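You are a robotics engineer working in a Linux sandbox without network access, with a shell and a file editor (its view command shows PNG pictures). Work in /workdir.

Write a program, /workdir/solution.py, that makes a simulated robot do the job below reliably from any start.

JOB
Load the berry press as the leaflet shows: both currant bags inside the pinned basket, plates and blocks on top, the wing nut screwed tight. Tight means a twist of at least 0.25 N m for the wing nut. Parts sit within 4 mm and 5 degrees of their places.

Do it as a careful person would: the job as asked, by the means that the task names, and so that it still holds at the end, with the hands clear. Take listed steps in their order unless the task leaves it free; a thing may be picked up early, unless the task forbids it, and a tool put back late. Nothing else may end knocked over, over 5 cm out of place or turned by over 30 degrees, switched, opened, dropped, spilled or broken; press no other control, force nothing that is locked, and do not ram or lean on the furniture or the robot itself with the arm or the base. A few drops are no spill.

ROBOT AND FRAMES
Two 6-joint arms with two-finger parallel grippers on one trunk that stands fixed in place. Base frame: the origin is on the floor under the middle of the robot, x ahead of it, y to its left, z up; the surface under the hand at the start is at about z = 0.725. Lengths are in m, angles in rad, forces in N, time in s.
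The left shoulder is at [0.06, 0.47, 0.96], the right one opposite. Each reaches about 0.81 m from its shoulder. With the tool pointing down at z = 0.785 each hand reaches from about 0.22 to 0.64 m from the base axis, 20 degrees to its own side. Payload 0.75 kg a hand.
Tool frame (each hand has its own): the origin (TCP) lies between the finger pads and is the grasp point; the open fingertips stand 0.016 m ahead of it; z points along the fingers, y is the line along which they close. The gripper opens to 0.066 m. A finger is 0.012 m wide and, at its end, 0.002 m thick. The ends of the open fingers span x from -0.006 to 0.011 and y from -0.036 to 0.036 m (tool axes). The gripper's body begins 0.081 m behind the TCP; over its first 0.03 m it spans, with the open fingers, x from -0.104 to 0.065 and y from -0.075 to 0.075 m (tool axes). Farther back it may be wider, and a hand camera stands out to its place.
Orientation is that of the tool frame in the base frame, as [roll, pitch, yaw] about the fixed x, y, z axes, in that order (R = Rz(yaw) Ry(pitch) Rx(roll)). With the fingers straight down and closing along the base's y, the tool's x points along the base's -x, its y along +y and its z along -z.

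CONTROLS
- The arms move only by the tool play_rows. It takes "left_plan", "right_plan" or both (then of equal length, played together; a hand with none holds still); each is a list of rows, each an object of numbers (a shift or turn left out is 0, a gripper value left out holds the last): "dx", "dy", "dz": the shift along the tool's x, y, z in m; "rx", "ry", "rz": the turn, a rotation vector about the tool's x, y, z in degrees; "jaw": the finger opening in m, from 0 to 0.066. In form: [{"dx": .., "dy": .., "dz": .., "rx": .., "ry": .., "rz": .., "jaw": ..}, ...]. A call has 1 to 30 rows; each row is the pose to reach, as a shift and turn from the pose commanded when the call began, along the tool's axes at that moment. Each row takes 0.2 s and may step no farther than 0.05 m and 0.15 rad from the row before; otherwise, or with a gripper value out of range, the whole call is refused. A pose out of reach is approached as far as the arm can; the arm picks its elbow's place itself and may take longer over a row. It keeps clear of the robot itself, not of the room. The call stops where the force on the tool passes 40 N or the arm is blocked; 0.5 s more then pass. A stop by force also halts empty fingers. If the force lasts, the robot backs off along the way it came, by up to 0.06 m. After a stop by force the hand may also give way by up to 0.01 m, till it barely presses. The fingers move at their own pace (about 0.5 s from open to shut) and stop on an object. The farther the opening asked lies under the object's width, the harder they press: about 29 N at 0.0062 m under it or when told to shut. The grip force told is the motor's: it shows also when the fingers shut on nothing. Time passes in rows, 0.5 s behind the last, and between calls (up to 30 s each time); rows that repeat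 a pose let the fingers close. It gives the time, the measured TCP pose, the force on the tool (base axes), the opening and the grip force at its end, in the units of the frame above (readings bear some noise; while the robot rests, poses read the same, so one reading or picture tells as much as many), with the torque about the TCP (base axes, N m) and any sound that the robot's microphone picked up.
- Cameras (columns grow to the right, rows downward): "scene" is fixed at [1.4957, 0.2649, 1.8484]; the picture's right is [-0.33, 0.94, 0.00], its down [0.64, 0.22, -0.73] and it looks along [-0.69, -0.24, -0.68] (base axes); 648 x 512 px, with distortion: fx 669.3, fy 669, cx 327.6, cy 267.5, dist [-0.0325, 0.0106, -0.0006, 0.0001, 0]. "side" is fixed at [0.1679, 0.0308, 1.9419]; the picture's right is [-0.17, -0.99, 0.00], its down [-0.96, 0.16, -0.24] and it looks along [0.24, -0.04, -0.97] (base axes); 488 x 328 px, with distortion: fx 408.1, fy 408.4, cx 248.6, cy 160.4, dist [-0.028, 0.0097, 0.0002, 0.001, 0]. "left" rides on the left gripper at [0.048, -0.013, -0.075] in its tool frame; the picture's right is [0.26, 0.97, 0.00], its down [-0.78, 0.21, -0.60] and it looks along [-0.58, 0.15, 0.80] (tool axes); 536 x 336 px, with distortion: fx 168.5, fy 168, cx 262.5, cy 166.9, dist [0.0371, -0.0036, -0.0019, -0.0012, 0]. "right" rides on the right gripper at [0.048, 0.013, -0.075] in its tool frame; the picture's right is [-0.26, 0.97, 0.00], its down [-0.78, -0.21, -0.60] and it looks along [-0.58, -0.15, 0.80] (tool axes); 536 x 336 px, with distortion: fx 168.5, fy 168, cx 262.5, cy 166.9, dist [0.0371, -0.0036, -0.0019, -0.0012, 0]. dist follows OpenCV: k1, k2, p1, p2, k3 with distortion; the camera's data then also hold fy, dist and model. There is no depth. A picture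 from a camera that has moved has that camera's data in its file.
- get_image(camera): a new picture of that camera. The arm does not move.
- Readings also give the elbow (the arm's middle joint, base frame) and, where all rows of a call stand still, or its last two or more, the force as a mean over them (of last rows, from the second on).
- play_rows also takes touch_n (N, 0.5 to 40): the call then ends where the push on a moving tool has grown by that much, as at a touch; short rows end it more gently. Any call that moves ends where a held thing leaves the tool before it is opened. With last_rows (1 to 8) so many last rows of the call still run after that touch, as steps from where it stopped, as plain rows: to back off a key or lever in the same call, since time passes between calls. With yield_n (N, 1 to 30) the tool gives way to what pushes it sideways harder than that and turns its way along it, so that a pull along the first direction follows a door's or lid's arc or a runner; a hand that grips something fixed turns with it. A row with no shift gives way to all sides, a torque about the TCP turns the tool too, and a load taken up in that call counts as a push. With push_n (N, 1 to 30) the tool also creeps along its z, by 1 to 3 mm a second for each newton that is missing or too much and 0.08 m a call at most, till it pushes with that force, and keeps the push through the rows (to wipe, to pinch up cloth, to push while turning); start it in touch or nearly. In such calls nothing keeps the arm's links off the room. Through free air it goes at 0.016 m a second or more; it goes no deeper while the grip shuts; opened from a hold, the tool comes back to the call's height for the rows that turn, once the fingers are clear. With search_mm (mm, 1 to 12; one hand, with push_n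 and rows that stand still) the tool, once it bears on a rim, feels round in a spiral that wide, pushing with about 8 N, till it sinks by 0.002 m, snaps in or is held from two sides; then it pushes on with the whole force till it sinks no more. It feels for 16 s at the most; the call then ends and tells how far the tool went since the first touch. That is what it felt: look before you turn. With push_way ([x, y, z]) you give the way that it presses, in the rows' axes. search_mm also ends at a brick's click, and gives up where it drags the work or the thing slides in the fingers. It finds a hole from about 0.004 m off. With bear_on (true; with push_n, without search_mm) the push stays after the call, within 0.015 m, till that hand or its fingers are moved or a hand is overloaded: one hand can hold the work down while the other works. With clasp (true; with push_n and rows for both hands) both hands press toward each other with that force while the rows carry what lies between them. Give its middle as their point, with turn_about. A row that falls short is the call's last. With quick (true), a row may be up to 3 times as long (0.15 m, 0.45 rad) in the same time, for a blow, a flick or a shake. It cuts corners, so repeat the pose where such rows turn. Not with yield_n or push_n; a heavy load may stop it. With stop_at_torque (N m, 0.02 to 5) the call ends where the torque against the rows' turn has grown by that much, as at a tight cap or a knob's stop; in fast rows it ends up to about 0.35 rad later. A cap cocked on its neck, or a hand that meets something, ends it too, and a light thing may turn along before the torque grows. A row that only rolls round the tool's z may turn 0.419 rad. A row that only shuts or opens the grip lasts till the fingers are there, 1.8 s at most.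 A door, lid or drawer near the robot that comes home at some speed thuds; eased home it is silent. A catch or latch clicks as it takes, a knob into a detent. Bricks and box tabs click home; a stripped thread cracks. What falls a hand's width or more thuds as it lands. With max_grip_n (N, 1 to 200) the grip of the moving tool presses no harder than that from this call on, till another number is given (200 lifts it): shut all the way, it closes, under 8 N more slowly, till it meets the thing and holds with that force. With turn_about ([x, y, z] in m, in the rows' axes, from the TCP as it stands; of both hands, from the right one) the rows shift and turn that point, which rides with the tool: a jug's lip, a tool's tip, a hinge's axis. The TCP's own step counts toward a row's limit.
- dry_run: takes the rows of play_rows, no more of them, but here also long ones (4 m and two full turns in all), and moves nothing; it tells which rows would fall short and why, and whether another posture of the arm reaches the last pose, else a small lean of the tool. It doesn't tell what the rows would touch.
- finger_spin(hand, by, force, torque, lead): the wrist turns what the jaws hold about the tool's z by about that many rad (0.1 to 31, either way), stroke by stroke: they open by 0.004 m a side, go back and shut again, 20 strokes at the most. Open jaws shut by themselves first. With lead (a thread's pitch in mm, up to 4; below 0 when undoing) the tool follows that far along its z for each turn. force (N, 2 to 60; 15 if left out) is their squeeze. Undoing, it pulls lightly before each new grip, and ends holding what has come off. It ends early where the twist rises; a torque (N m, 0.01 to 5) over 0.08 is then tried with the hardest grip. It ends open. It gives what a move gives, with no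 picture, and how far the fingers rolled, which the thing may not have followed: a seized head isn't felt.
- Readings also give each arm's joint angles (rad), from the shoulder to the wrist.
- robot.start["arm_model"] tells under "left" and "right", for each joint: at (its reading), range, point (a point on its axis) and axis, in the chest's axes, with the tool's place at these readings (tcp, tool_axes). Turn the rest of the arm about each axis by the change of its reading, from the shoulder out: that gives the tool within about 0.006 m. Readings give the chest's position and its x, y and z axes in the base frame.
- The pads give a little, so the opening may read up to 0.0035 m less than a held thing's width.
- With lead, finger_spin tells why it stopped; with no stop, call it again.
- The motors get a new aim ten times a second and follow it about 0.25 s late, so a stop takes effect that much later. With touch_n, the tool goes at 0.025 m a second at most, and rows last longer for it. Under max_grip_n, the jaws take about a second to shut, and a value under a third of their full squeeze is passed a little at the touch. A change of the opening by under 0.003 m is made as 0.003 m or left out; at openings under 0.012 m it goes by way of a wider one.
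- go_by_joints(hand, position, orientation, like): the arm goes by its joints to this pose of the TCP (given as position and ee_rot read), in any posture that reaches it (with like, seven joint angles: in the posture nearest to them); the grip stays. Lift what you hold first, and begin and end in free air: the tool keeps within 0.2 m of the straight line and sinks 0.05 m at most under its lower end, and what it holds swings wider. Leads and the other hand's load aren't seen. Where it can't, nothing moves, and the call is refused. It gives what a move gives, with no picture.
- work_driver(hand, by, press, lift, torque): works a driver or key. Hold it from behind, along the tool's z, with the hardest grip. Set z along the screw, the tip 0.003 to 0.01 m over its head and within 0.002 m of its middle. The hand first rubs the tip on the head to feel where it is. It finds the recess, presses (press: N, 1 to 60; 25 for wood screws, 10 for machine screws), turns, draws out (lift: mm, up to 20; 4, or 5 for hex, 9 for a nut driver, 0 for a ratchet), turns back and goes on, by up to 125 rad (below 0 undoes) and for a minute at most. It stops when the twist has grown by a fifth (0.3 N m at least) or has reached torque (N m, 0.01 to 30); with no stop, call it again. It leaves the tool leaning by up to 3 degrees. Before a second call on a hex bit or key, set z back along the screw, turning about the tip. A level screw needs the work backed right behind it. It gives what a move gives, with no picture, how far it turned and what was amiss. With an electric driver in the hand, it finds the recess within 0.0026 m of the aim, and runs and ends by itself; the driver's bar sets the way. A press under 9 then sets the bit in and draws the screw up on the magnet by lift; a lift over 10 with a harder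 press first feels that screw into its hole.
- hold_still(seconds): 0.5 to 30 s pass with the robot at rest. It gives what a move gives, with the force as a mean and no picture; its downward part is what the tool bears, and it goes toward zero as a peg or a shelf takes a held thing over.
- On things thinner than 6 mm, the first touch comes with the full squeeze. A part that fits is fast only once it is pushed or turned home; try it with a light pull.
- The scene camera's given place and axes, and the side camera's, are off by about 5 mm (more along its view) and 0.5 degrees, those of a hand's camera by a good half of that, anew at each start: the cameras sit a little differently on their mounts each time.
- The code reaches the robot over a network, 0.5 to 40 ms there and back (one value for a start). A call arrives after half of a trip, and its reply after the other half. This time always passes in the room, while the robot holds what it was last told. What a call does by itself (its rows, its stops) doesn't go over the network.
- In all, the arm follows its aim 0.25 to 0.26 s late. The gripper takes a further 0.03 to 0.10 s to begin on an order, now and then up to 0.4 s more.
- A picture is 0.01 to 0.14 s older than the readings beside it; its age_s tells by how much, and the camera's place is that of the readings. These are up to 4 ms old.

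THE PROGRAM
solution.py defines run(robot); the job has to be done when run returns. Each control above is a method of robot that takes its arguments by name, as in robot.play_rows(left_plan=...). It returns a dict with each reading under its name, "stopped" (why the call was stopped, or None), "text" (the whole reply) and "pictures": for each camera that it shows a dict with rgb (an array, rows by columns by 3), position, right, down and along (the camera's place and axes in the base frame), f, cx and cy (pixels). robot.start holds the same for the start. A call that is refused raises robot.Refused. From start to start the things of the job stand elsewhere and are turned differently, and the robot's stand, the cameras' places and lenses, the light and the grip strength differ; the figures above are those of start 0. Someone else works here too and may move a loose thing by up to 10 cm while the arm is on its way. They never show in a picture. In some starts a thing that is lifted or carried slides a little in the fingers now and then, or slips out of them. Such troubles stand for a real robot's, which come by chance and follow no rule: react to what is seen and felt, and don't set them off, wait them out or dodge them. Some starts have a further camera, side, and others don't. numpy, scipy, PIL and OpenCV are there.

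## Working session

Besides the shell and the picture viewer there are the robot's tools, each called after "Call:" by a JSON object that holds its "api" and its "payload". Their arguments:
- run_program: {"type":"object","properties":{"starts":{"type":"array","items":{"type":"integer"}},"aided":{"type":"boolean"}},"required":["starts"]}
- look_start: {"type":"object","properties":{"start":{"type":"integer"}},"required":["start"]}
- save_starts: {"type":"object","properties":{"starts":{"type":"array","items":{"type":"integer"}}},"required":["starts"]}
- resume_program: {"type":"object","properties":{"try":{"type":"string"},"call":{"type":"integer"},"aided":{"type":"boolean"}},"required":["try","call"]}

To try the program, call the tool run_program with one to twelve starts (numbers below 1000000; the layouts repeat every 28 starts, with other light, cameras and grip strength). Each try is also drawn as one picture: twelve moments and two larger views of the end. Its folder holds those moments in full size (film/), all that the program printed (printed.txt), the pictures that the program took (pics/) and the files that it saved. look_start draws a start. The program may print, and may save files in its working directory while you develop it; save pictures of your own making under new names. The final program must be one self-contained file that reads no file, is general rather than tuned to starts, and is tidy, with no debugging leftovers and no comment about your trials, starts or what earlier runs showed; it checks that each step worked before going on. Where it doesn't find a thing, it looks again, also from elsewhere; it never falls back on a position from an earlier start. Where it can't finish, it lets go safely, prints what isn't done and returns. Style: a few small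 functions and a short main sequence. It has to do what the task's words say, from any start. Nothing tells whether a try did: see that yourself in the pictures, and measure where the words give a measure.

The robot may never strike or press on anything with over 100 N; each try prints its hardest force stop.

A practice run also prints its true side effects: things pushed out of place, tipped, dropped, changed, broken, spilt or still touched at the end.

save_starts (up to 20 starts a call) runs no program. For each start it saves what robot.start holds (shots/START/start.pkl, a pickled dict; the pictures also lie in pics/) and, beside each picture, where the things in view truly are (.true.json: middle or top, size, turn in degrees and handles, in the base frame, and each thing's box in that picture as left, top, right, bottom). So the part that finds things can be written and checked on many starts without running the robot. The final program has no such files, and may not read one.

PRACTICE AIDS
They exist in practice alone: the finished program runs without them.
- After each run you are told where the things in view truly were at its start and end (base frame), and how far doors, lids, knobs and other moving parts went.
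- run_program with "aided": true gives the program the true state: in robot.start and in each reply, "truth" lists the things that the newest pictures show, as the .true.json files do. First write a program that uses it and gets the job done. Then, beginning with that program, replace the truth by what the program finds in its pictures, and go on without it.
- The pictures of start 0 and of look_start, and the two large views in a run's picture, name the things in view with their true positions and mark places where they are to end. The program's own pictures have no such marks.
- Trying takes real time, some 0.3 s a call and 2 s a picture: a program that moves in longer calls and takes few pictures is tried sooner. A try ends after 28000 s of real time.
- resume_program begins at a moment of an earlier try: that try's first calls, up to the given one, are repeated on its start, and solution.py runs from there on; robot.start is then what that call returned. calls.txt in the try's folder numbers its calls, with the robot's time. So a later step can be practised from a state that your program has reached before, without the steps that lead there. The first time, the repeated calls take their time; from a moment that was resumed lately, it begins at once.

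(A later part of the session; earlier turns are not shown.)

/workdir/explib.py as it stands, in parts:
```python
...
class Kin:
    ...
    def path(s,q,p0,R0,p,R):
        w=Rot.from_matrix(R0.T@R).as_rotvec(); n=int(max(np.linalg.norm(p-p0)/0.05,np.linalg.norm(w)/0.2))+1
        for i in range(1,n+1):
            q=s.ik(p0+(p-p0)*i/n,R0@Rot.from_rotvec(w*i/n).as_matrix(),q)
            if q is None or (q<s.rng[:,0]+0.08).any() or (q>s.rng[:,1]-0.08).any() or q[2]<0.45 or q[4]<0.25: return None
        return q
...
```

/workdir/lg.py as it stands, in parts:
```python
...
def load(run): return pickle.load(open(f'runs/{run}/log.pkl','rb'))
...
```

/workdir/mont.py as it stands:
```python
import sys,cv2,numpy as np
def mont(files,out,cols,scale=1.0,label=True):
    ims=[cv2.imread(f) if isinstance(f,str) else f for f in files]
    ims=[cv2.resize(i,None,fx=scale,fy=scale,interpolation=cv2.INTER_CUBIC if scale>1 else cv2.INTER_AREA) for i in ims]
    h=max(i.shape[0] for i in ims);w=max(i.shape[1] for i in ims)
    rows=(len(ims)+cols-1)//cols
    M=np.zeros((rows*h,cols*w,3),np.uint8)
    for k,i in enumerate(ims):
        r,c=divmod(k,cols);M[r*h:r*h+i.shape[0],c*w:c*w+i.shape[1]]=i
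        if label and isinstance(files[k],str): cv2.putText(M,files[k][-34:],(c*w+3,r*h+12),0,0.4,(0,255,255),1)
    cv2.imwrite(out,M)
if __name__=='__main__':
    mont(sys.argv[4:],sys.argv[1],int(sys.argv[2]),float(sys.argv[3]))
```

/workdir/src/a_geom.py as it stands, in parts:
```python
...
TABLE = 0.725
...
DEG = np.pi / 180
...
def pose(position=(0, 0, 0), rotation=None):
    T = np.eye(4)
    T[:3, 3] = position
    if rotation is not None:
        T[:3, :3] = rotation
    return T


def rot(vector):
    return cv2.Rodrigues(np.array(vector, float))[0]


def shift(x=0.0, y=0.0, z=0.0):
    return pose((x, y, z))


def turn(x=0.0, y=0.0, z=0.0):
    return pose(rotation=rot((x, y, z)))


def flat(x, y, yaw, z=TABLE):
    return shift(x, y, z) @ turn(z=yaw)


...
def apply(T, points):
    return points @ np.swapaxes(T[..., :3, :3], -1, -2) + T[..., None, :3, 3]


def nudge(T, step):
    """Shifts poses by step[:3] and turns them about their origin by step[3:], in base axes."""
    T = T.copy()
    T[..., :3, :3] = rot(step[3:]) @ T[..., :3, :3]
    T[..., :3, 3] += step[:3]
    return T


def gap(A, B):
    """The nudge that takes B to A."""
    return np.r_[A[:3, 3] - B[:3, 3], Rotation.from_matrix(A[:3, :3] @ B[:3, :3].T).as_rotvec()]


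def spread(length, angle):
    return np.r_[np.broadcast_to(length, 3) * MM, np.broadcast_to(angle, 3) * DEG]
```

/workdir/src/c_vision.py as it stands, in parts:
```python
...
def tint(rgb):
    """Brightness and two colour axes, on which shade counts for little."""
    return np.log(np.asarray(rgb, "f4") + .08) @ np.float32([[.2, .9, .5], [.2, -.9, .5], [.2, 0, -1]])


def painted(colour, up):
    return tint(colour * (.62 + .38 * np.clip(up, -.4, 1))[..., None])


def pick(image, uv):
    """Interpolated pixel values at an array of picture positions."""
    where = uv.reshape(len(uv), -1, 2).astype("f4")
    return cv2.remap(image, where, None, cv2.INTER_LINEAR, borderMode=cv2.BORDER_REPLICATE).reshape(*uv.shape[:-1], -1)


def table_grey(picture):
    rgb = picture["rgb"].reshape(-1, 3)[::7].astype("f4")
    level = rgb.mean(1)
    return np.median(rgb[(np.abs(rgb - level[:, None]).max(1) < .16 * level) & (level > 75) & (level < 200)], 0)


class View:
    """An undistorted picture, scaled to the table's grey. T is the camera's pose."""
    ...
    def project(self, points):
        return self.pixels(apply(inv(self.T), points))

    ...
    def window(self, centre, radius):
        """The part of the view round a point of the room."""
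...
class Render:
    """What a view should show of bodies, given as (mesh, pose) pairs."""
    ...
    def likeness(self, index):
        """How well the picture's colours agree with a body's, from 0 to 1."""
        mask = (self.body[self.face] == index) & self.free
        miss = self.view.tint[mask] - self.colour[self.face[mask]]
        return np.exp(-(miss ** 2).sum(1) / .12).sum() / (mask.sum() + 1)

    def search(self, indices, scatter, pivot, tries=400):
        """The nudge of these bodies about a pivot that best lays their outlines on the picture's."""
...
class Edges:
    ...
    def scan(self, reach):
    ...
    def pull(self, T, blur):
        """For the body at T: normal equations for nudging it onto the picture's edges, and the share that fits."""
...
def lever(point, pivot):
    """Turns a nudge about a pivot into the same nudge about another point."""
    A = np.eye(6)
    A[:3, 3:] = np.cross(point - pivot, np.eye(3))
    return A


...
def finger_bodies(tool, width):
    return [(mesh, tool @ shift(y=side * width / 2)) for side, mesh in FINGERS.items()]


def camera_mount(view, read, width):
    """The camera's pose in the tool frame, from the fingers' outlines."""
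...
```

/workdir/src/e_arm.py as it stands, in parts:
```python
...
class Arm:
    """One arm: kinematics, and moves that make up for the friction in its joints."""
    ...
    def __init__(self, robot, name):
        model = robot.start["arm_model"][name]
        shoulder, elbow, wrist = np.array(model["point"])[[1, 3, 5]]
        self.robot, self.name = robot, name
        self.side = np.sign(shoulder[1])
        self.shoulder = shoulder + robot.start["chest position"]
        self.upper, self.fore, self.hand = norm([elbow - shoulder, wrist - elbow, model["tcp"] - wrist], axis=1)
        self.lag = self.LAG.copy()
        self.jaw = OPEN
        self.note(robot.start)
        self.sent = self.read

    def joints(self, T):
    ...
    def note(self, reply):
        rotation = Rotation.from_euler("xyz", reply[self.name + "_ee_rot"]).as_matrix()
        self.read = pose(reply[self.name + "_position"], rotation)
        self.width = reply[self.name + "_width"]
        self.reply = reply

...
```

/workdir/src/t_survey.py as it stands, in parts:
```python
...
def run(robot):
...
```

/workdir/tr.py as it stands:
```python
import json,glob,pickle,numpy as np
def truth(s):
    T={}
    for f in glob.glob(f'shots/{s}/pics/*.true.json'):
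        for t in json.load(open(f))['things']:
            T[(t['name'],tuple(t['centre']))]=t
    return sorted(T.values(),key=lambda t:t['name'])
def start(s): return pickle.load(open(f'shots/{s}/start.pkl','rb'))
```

```bash
cd /workdir; cat > src/d_world.py <<'E'


# ---------------------------------------------------------------- where things are

COUNTS = dict(press=1, black=1, green=1, bag=2, holder=1, plate=2, block=2, nut=1, pin=2, leaflet=1)
ON_TABLE = spread((20, 20, .3), (.2, .2, 15))
GOOD_FIT = 0.42


def resting(kind):
    """The ways in which a thing may rest on the table, with its middle over the origin."""
    mesh = SHAPES[kind]
    poses = []
    for tipped in dict(pin=[turn(x=90 * DEG)]).get(kind, [np.eye(4)]):
        T = tipped @ pose(-mesh.middle)
        poses.append(shift(z=-apply(T, mesh.cloud)[:, 2].min()) @ T)
    return poses


class Thing:
    def __init__(self, kind, slot):
        self.kind, self.mesh, self.slot = kind, SHAPES[kind], slot
        self.T = None
        self.fit = None

    @property
    def middle(self):
        return apply(self.T, self.mesh.middle[None])[0]


class World:
    """The poses of all things and the errors of the arms' readings, in one Kalman filter."""

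    def __init__(self, robot, arms):
        self.robot, self.arms = robot, arms
        kinds = [kind for kind, count in COUNTS.items() for _ in range(count)]
        slots = [slice(6 * k, 6 * k + 6) for k in range(len(arms) + len(kinds))]
        self.things = [Thing(kind, slot) for kind, slot in zip(kinds, slots[len(arms):])]
        self.P = np.diag(np.tile(spread(3, 3.5) ** 2, len(slots)))
        for arm, slot in zip(arms, slots):
            arm.slot, arm.seen = slot, arm.read

    def known(self, *kinds):
        return [t for t in self.things if t.T is not None and (not kinds or t.kind in kinds)]

    def missing(self):
        return [t for t in self.things if t.T is None]

    def loosen(self, node, T, scatter, frame=None):
        """Adds doubt about a pose: scatter holds in the axes and about the origin of frame."""
        frame = pose(T[:3, 3]) if frame is None else frame
        L = lever(T[:3, 3], frame[:3, 3]) @ np.kron(np.eye(2), frame[:3, :3]) * scatter
        self.P[node.slot, node.slot] += L @ L.T

    def put(self, thing, T, scatter, frame=None):
        thing.T = T
        self.P[thing.slot] = self.P[:, thing.slot] = 0
        self.loosen(thing, T, scatter, frame)

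    def bodies(self, arm, things):
        return [(t.mesh, t.T) for t in things] + finger_bodies(arm.true, arm.width)

    def predict(self, arm):
        """Takes the arm's way since its last picture into account."""
        way = gap(arm.read, arm.seen)
        far = min(norm(way[:3]) / .25 + norm(way[3:]) / 1.5, 1.5)
        self.loosen(arm, arm.read, spread(.3 + 1.5 * far, .15 + far))
        if arm.load:
            A = np.eye(len(self.P))
            A[arm.load.slot, arm.load.slot] = np.kron(np.eye(2), rot(way[3:]))
            self.P = A @ self.P @ A.T
            arm.load.T = arm.true @ arm.in_hand
            self.loosen(arm.load, arm.load.T, spread((1, .3, 1), (.7, 2, .7)) * (.3 + far), arm.true)
        for thing in self.known():
            self.loosen(thing, thing.T, spread((.2, .2, .02), (.02, .02, .2)))
        arm.seen = arm.read
        return far

    def correct(self, arm, view, things, step):
        arm.error = gap(nudge(arm.true, step[arm.slot]), arm.read)
        view.T = arm.true @ arm.mount
        if arm.load:
            arm.load.T = arm.true @ arm.in_hand
        for thing in things:
            thing.T = nudge(thing.T, step[thing.slot])
        if arm.load:
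            arm.in_hand = inv(arm.true) @ arm.load.T

    def update(self, arm, view, coarse):
        """Lays the known things' edges on the picture, and notes how well each one fits."""
        things, prior = self.known(), inv(self.P)
        view.T = arm.true @ arm.mount
        total = np.zeros(len(prior))
        fixed = [k for k, t in enumerate(things) if t is not arm.load]
        if coarse and fixed:
            scatter = np.sqrt(np.diag(self.P)[arm.slot]).clip(spread(4, 1), spread(6, 3.5))
            render = Render(view, self.bodies(arm, things))
            total[arm.slot] = -render.search(fixed, scatter, arm.true[:3, 3], 700)[0]
            self.correct(arm, view, things, total)
        for reach, blurs in ROUNDS:
            render = Render(view, self.bodies(arm, things))
            edges = {t: render.edges(k) for k, t in enumerate(things)}
            edges = {t: e.scan(reach) for t, e in edges.items() if len(e.uv) >= LEAST_EDGES}
            for blur in blurs:
                H, b, shares = prior.copy(), -prior @ total, {}
                for thing, edge in edges.items():
                    A = np.zeros((6, len(b)))
                    A[:, thing.slot] = np.eye(6)
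                    if thing is not arm.load:
                        A[:, arm.slot] = -lever(thing.T[:3, 3], arm.true[:3, 3])
                    part, pull, shares[thing] = edge.pull(thing.T, blur)
                    H += A.T @ part @ A
                    b += A.T @ pull
                step = np.linalg.solve(H, b)
                total += step
                self.correct(arm, view, things, step)
        self.P = inv(H)
        for k, thing in enumerate(things):
            thing.fit = shares[thing] * render.likeness(k) ** .5 if thing in shares else None
            thing.shown = len(edges[thing].uv) if thing in shares else 0

    def look(self, arm):
        view = arm.picture()
        self.update(arm, view, coarse=self.predict(arm) > .3)
        return view

    def spots(self, view, contrast, kind):
        """Places on the table whose colour suggests a thing of this kind."""
        mesh, cell = SHAPES[kind], .005
        x, y = np.meshgrid(np.arange(.17, .9, cell), np.arange(-.66, .66, cell), indexing="ij")
        grid = np.stack([x, y, 0 * x + TABLE + apply(resting(kind)[0], mesh.middle[None])[0, 2]], -1)
        colour = np.array(COLOURS[MATERIALS[mesh.material[0]]])
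        miss = [((contrast + tint((1, 1, 1)) - painted(colour, np.array(up))) ** 2).sum(2) for up in (0, 1)]
        alike = (np.minimum(*miss) < np.minimum((contrast ** 2).sum(2), .1)).astype("f4")
        uv = view.project(grid)
        blur = min(.3 * mesh.radius, .03) / cell
        blobs = cv2.GaussianBlur(pick(alike, uv)[..., 0], (0, 0), blur)
        table = ((view.tint - tint((.9, .9, .9))) ** 2).sum(2) < .03
        blobs *= (cv2.GaussianBlur(pick(table.astype("f4"), uv)[..., 0], (0, 0), 3 * blur) / .25).clip(0, 1)
        size = 2 * int(2 * blur) + 1
        peaks = (blobs == cv2.dilate(blobs, np.ones((size, size)))) & (blobs > .15)
        return grid[peaks][np.argsort(-blobs[peaks])[:3]]

    def guesses(self, view, contrast, kind, spot):
        """The three poses of a thing near a spot whose colours best explain the picture."""
        mesh, found = SHAPES[kind], []
        part = view.window(spot, 1.3 * mesh.radius)
        left, top = (view.K - part.K)[:2, 2].round().astype(int)
        seen = contrast[top:, left:][:part.valid.shape[0], :part.valid.shape[1]]
        slack = int(min(seen.shape[:2]) * .2) + 1
        seen = cv2.copyMakeBorder(seen, *[slack] * 4, cv2.BORDER_CONSTANT, value=0)
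        for rest in resting(kind):
            for yaw in np.arange(0, 180 if kind in ("block", "holder", "nut") else 360, 15) * DEG:
                T = flat(*spot[:2], yaw) @ rest
                render = Render(part, [(mesh, T)])
                drawn = (render.colour - render.colour[0])[render.face]
                gain = 2 * cv2.matchTemplate(seen, drawn, cv2.TM_CCORR) - (drawn ** 2).sum()
                _, best, _, where = cv2.minMaxLoc(gain)
                ray = part.T[:3, :3] @ inv(part.K) @ np.r_[part.project(spot[None])[0] + where - slack, 1]
                moved = part.T[:3, 3] + ray * (spot[2] - part.T[2, 3]) / ray[2]
                found.append((best, pose(moved - spot) @ T))
        return [T for best, T in sorted(found, key=lambda f: -f[0])[:3] if best > 0]

    def identify(self, arm, view, contrast, kind, spot):
        """The best fit of a thing of this kind near a spot."""
        others, mesh = self.bodies(arm, self.known()), SHAPES[kind]
        lean = np.sqrt(np.diag(self.P)[arm.slot][3:5].max()) / DEG
        fits = [(None, 0)]
        for T in self.guesses(view, contrast, kind, spot):
            part = view.window(apply(T, mesh.middle[None])[0], mesh.radius)
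            T, score = fit(part, mesh, T, spread((10, 10, 1 + 2 * lean), (lean, lean, 12)), others)
            alone = Render(part, [(mesh, T)])
            whole = len(alone.edges(0).uv) / max(apply(T, mesh.cloud[::20]).shape[0], 1)
            shown = len(Render(part, [(mesh, T)] + others).edges(0).uv) / max(len(alone.edges(0).uv), 1)
            inside = alone.at(part.valid, part.project(apply(T, mesh.cloud))).mean()
            if shown * inside > (.3 if kind == "leaflet" else .7):
                fits.append((T, score))
        return max(fits, key=lambda f: f[1])

    def discover(self, arm, view):
        """Searches a view for the things whose place is not known."""
        for kind in COUNTS:
            if not any(t.kind == kind for t in self.missing()):
                continue
            render = Render(view, self.bodies(arm, self.known()))
            unexplained = render.free & (cv2.dilate((render.face > 0).astype("u1"), np.ones((3, 3))) == 0)
            contrast = (view.tint - tint((1, 1, 1))) * unexplained[..., None]
            for spot in self.spots(view, contrast, kind):
                thing = next((t for t in self.missing() if t.kind == kind), None)
                if thing is None:
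                    break
                T, score = self.identify(arm, view, contrast, kind, spot)
                self.trace(kind, spot, T, score)
                if score < GOOD_FIT or any(norm((apply(T, thing.mesh.middle[None])[0] - t.middle)[:2]) < .02
                                           for t in self.known()):
                    continue
                self.put(thing, settled(kind, T), ON_TABLE)
                self.update(arm, view, coarse=False)


def settled(kind, T):
    """The pose of rest on the table that is nearest to T."""
    middle = apply(T, SHAPES[kind].middle[None])[0]
    poses = []
    for rest in resting(kind):
        R = T[:3, :3] @ rest[:3, :3].T
        poses.append(flat(*middle[:2], np.arctan2(R[1, 0] - R[0, 1], R[0, 0] + R[1, 1])) @ rest)
    return min(poses, key=lambda P: norm(gap(P, T)[3:]))
E
python3 - <<'E'
s=open('/workdir/src/e_arm.py').read()
s=s.replace("""        self.note(robot.start)
        self.sent = self.read
""","""        self.error, self.mount, self.grey = np.zeros(6), None, None
        self.load = self.in_hand = None
        self.note(robot.start)
        self.sent = self.read

    @property
    def true(self):
        \"\"\"Where the tool really is, as far as the pictures tell.\"\"\"
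        return nudge(self.read, self.error)

    def picture(self):
        picture = self.robot.get_image(camera=self.name)["pictures"][self.name]
        if self.grey is None:
            self.grey = table_grey(picture)
        return View(picture, self.grey)
""")
open('/workdir/src/e_arm.py','w').write(s)
E
cat > dev/lib.py <<'E'
import sys,os,pickle,glob,time,json
sys.path[:0]=['/workdir','/workdir/dev']
_src=''.join(open(f).read() for f in sorted(glob.glob('/workdir/src/[a-g]_*.py')))
open('/tmp/sol_all.py','w').write(_src)
exec(compile(_src,'/tmp/sol_all.py','exec'))
exec(open('/workdir/src/y_truth.py').read())
from mont import mont
np.set_printoptions(suppress=True,precision=2,linewidth=170)
E
cat > src/y_truth.py <<'E'


NAME={'berry press':'press','black-banded basket half':'black','green-banded basket half':'green','currant bag':'bag','pressing plate':'plate','pressing block':'block','locking pin':'pin','wing nut':'nut','pin holder':'holder','leaflet':'leaflet'}
def true_pose(t):
    k=NAME[t['name']]; yaw=t['yaw']*DEG
    if k=='pin': return flat(*t['centre'][:2],yaw,t['centre'][2])@turn(x=t.get('tilt',0)*DEG)@shift(z=-.031)
    if k=='leaflet': return flat(*t['centre'][:2],yaw+np.pi/2)@shift(x=-.094)
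    return flat(*t['centre'][:2],yaw,t['foot_top_z'][0])@shift(y=-dict(press=-.0095,black=.027,green=.027,plate=.031,bag=.0315).get(k,0))
def true_things(truth):
    if isinstance(truth,dict): truth=truth.get('things',[])
    return [(NAME[t['name']],true_pose(t),t) for t in truth if t['name'] in NAME]
def overlay(view,bodies,z=2,want=None):
    im=cv2.resize((view.rgb[...,::-1]*120).clip(0,255).astype('u1'),None,fx=z,fy=z,interpolation=cv2.INTER_CUBIC)
    r=Render(view,bodies)
    for k in (range(len(bodies)) if want is None else want):
        for u in r.edges(k,3).uv: cv2.circle(im,tuple(int(x) for x in (u+.5)*z),1 if z>2.5 else 0,(0,255,0),-1)
    return im
E
cat > dev/t_det.py <<'E'
from lib import *
import tr
class Fake: pass
def test(run,verbose):
    log,start=pickle.load(open(run+'/survey.pkl','rb')); s=int(run.split('start')[1])
    rb=Fake(); rb.start=start; A={h:Arm(rb,h) for h in('left','right')}; W=World(rb,list(A.values()))
    TT=true_things(tr.truth(s%28))
    def trace(kind,spot,T,score):
        if T is None: return
        m=apply(T,SHAPES[kind].middle[None])[0]; d=min([(norm((apply(P,SHAPES[k].middle[None])[0]-m)[:2]),k) for k,P,_ in TT])
        ok=d[1]==kind and d[0]<.035
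        S.append((kind,ok,score))
        if verbose or (ok!=(score>GOOD_FIT) and not ok): print('   ',kind,m[:2],round(score,2),'near',d[1],round(d[0]*1000))
    W.trace=trace; ims=[]; t0=time.time()
    for h,a in A.items():
        L=[l for l in log if l['h']==h]; a.grey=table_grey(L[0]['pic'])
        if verbose: print([table_grey(l['pic']).tolist() for l in L])
        ms=[camera_mount(View(l['pic'],a.grey),l['read'],l['width']) for l in L]
        a.mount=nudge(ms[0],np.median([gap(m,ms[0]) for m in ms],0))
        for l in L:
            a.read,a.width=l['read'],l['width']; a.picture=lambda:View(l['pic'],a.grey)
            v=W.look(a); W.discover(a,v); ims.append(overlay(v,W.bodies(a,W.known()),1.2)[:280])
            if verbose: print(h,a.error/spread(1,1),[(t.kind,round(t.fit,2)) for t in W.known() if t.fit is not None])
    out=[]
    for t in W.known():
        c=[(gap(t.T,P)/spread(1,1),k) for k,P,_ in TT if k==t.kind]
        if c: e=min(c,key=lambda c:norm(c[0][:3]))[0]; out.append(f'{t.kind}:{e[0]:.0f},{e[1]:.0f},{(e[5]+90)%180-90 if t.kind in("block","nut","holder") else e[5]:.0f}')
    print(run,'missing',[t.kind for t in W.missing()],' '.join(out),f'{time.time()-t0:.0f}s')
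    mont(ims,'v/a.png',3)
S=[]
for r in sys.argv[2:]: test(r,int(sys.argv[1]))
for k in COUNTS: print(k,'true',np.sort([s for a,o,s in S if a==k and o]),'false',np.sort([s for a,o,s in S if a==k and not o])[-4:])
E
OMP_NUM_THREADS=1 python3 dev/t_det.py 1 runs/013_start17
```

```text
[[172.0, 175.0, 170.0], [157.0, 160.0, 154.0], [154.0, 157.0, 152.0], [127.0, 129.0, 124.0], [161.0, 161.0, 152.0], [174.0, 177.0, 171.0]]
    black [0.25 0.55] 0.06 near pin 238
    black [0.49 0.55] 0.05 near green 173
    black [0.5  0.37] 0.37 near green 8
    green [0.24 0.54] 0.03 near pin 236
    green [0.8  0.53] 0.03 near green 332
    green [0.5  0.37] 0.36 near green 9
    bag [1.02 0.39] 0.18 near nut 408
    bag [0.55 0.54] 0.15 near green 173
    bag [0.31 0.54] 0.18 near pin 193
    holder [0.56 0.36] 0.31 near green 50
    holder [0.24 0.54] 0.29 near pin 241
    holder [0.23 0.54] 0.29 near pin 248
    plate [0.56 0.37] 0.19 near green 46
    plate [0.24 0.54] 0.19 near pin 237
    plate [0.54 0.55] 0.16 near green 173
    block [0.54 0.35] 0.36 near green 41
    block [0.33 0.27] 0.35 near holder 17
    block [0.44 0.53] 0.29 near pin 169
    nut [0.76 0.44] 0.28 near nut 247
    nut [0.42 0.04] 0.18 near black 76
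    nut [0.99 0.43] 0.22 near nut 403
    pin [ 0.42 -0.01] 0.1 near press 90
    pin [0.49 0.08] 0.12 near black 77
    pin [0.55 0.42] 0.15 near green 66
    leaflet [0.83 0.48] 0.15 near nut 321
left [0. 0. 0. 0. 0. 0.] []
    press [ 0.4  -0.12] 0.27 near press 23
    black [0.31 0.52] 0.03 near pin 177
    black [0.98 0.31] 0.18 near nut 343
    black [0.41 0.1 ] 0.54 near black 23
    green [0.31 0.59] 0.02 near pin 237
    green [1.12 0.33] 0.13 near nut 483
    green [0.3  0.23] 0.06 near pin 59
    bag [1.03 0.31] 0.08 near nut 395
    bag [0.25 0.57] 0.15 near pin 253
    bag [1.04 0.35] 0.05 near nut 410
    holder [1.04 0.36] 0.15 near nut 412
    holder [0.33 0.28] 0.7 near holder 8
    plate [0.26 0.57] 0.2 near pin 245
    plate [1.06 0.37] 0.14 near nut 438
    plate [1.04 0.3 ] 0.05 near nut 397
    block [0.93 0.3 ] 0.19 near nut 292
    block [0.91 0.49] 0.34 near nut 382
    block [0.26 0.56] 0.21 near pin 238
    nut [0.65 0.21] 0.69 near nut 7
    pin [0.22 0.23] 0.34 near pin 45
    pin [0.39 0.37] 0.38 near pin 7
    leaflet [0.32 0.37] 0.06 near pin 80
    leaflet [0.89 0.17] 0.21 near nut 238
left [-0.69 -0.55 -1.42  3.46 -3.18 -0.78] [('black', np.float64(0.54)), ('holder', np.float64(0.69)), ('nut', np.float64(0.69))]
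    green [1.14 0.32] 0.07 near nut 496
    green [0.47 0.54] 0.07 near green 172
    green [0.5  0.37] 0.49 near green 8
    bag [1.04 0.34] 0.07 near nut 409
    bag [1.02 0.3 ] 0.09 near nut 381
    bag [0.38 0.57] 0.14 near pin 201
    plate [0.37 0.57] 0.21 near pin 205
    plate [0.98 0.33] 0.12 near nut 348
    plate [0.99 0.3 ] 0.06 near nut 351
    block [1.01 0.36] 0.03 near nut 390
    block [0.98 0.31] 0.18 near nut 347
    block [0.36 0.56] 0.24 near pin 197
    pin [0.39 0.37] 0.43 near pin 8
    leaflet [1.05 0.3 ] 0.19 near nut 406
    leaflet [0.43 0.4 ] 0.15 near pin 43
    leaflet [1.   0.22] 0.23 near nut 347
left [-1.92 -0.69 -1.5   4.19 -2.11  0.21] [('black', np.float64(0.45)), ('green', np.float64(0.48)), ('holder', np.float64(0.75)), ('nut', np.float64(0.67)), ('pin', np.float64(0.46))]
    bag [1.02 0.26] 0.09 near nut 369
    bag [0.66 0.66] 0.14 near green 319
    bag [ 0.64 -0.01] 0.16 near leaflet 99
    plate [0.69 0.72] 0.14 near green 386
    plate [1.02 0.32] 0.12 near nut 380
    block [0.98 0.27] 0.08 near nut 328
    block [ 0.62 -0.01] 0.23 near leaflet 112
    block [1.01 0.3 ] 0.12 near nut 369
left [-2.09 -0.94 -0.3   4.13 -2.1   0.81] [('green', np.float64(0.49)), ('nut', np.float64(0.57))]
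    bag [0.64 0.57] 0.14 near green 231
    bag [0.62 0.57] 0.12 near green 220
    bag [0.92 0.47] 0.17 near nut 372
    plate [0.6  0.57] 0.11 near green 216
    plate [0.53 0.57] 0.12 near green 198
    plate [0.95 0.52] 0.07 near nut 429
    block [0.63 0.56] 0.19 near green 221
    block [0.61 0.56] 0.2 near green 210
    block [0.92 0.48] 0.19 near nut 374
    leaflet [0.56 0.5 ] 0.02 near green 136
left [-4.22 -1.2  -0.51  4.35 -0.13 -1.29] [('green', np.float64(0.5)), ('nut', np.float64(0.64))]
    bag [0.97 0.4 ] 0.14 near nut 372
    bag [0.67 0.57] 0.14 near green 250
    bag [0.94 0.46] 0.18 near nut 381
    plate [0.37 0.57] 0.14 near pin 207
    plate [0.68 0.57] 0.12 near green 259
    plate [0.99 0.53] 0.07 near nut 463
    block [0.51 0.56] 0.22 near green 185
    block [0.36 0.56] 0.21 near pin 196
    block [0.63 0.56] 0.21 near green 219
    leaflet [0.87 0.4 ] 0.14 near nut 290
left [-4.99  0.02  0.27  4.84 -0.12 -0.93] [('black', np.float64(0.67)), ('green', np.float64(0.48)), ('pin', np.float64(0.63))]
[[175.0, 173.0, 167.0], [154.0, 157.0, 156.0], [147.0, 151.0, 150.0], [139.0, 142.0, 141.0], [138.0, 142.0, 142.0], [170.0, 162.0, 151.0]]
    press [ 0.41 -0.08] 0.35 near press 19
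    bag [ 0.27 -0.32] 0.57 near bag 6
    plate [ 0.36 -0.47] 0.6 near plate 10
    plate [ 0.55 -0.44] 0.51 near plate 13
    block [ 0.23 -0.48] 0.69 near block 8
    block [ 0.36 -0.14] 0.22 near press 63
    block [ 0.39 -0.17] 0.24 near press 69
    leaflet [ 0.83 -0.49] 0.19 near plate 270
    leaflet [ 0.83 -0.55] 0.28 near plate 286
    leaflet [ 0.9 -0.4] 0.24 near plate 337
right [-0.03  0.17  2.08 -0.95  0.69 -0.1 ] [('bag', np.float64(0.57)), ('plate', np.float64(0.6)), ('plate', np.float64(0.53)), ('block', np.float64(0.69))]
    press [ 0.4 -0.1] 0.39 near press 1
    bag [ 0.4  -0.15] 0.09 near press 46
    bag [ 0.64 -0.22] 0.25 near leaflet 125
    bag [ 0.66 -0.2 ] 0.22 near leaflet 102
    block [ 0.42 -0.16] 0.17 near press 66
    block [ 0.65 -0.2 ] 0.32 near leaflet 104
    block [ 0.84 -0.17] 0.35 near leaflet 162
    leaflet [ 1.01 -0.59] 0.16 near plate 477
    leaflet [ 0.46 -0.17] 0.03 near press 94
    leaflet [ 0.96 -0.45] 0.23 near plate 393
right [-1.    1.57  2.38 -0.48 -0.29  0.17] [('black', np.float64(0.54)), ('bag', np.float64(0.58)), ('holder', np.float64(0.7)), ('plate', np.float64(0.65)), ('block', np.float64(0.6))]
    press [ 0.42 -0.1 ] 0.27 near press 23
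    bag [ 0.45 -0.3 ] 0.62 near bag 4
    block [ 0.44 -0.18] 0.13 near press 93
    block [ 0.65 -0.21] 0.26 near leaflet 115
    block [ 0.77 -0.16] 0.28 near leaflet 97
    leaflet [ 1.11 -0.23] 0.16 near leaflet 440
    leaflet [ 1.37 -0.09] 0.23 near leaflet 690
right [-2.55  0.96  2.07 -0.69 -0.43 -0.03] [('black', np.float64(0.55)), ('bag', np.float64(0.6)), ('plate', np.float64(0.63)), ('plate', np.float64(0.67))]
    block [0.62 0.02] 0.21 near leaflet 138
    block [ 0.64 -0.21] 0.2 near leaflet 119
    block [ 0.75 -0.16] 0.28 near leaflet 84
    leaflet [ 1.81 -0.51] 0.23 near leaflet 1196
right [-2.5   1.01  2.53 -0.53 -0.31 -0.07] [('bag', np.float64(0.63)), ('plate', np.float64(0.64)), ('nut', np.float64(0.66))]
    block [ 0.93 -0.47] 0.17 near plate 371
    block [ 0.62 -0.16] 0.22 near leaflet 88
    block [ 0.76 -0.01] 0.18 near leaflet 120
right [-3.13  1.52  2.48 -0.68  0.03  0.54] [('plate', np.float64(0.54))]
    block [ 0.93 -0.51] 0.15 near plate 372
    block [ 0.48 -0.12] 0.11 near press 79
    leaflet [ 0.99 -0.51] 0.19 near plate 431
    leaflet [ 1.   -0.43] 0.16 near plate 435
right [-3.31  0.88  2.61 -1.1  -0.24  0.48] [('bag', np.float64(0.6)), ('plate', np.float64(0.5)), ('plate', np.float64(0.54))]
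runs/013_start17 missing ['press', 'block', 'pin', 'leaflet'] black:-6,1,0 green:-7,0,0 bag:-3,-1,1 bag:-4,1,-0 holder:-5,1,0 plate:-3,1,-0 plate:-4,3,0 block:-3,0,0 nut:-5,-0,-0 pin:-5,0,1 61s
press true [0.27 0.27 0.35 0.39] false []
black true [0.54] false [0.05 0.06 0.18 0.37]
green true [0.36 0.49] false [0.06 0.07 0.07 0.13]
bag true [0.57 0.62] false [0.18 0.18 0.22 0.25]
holder true [0.7] false [0.15 0.29 0.29 0.31]
plate true [0.51 0.6 ] false [0.19 0.19 0.2  0.21]
block true [0.69] false [0.34 0.35 0.35 0.36]
nut true [0.69] false [0.18 0.22 0.28]
pin true [0.38 0.43] false [0.1  0.12 0.15 0.34]
leaflet true [] false [0.23 0.23 0.24 0.28]
```

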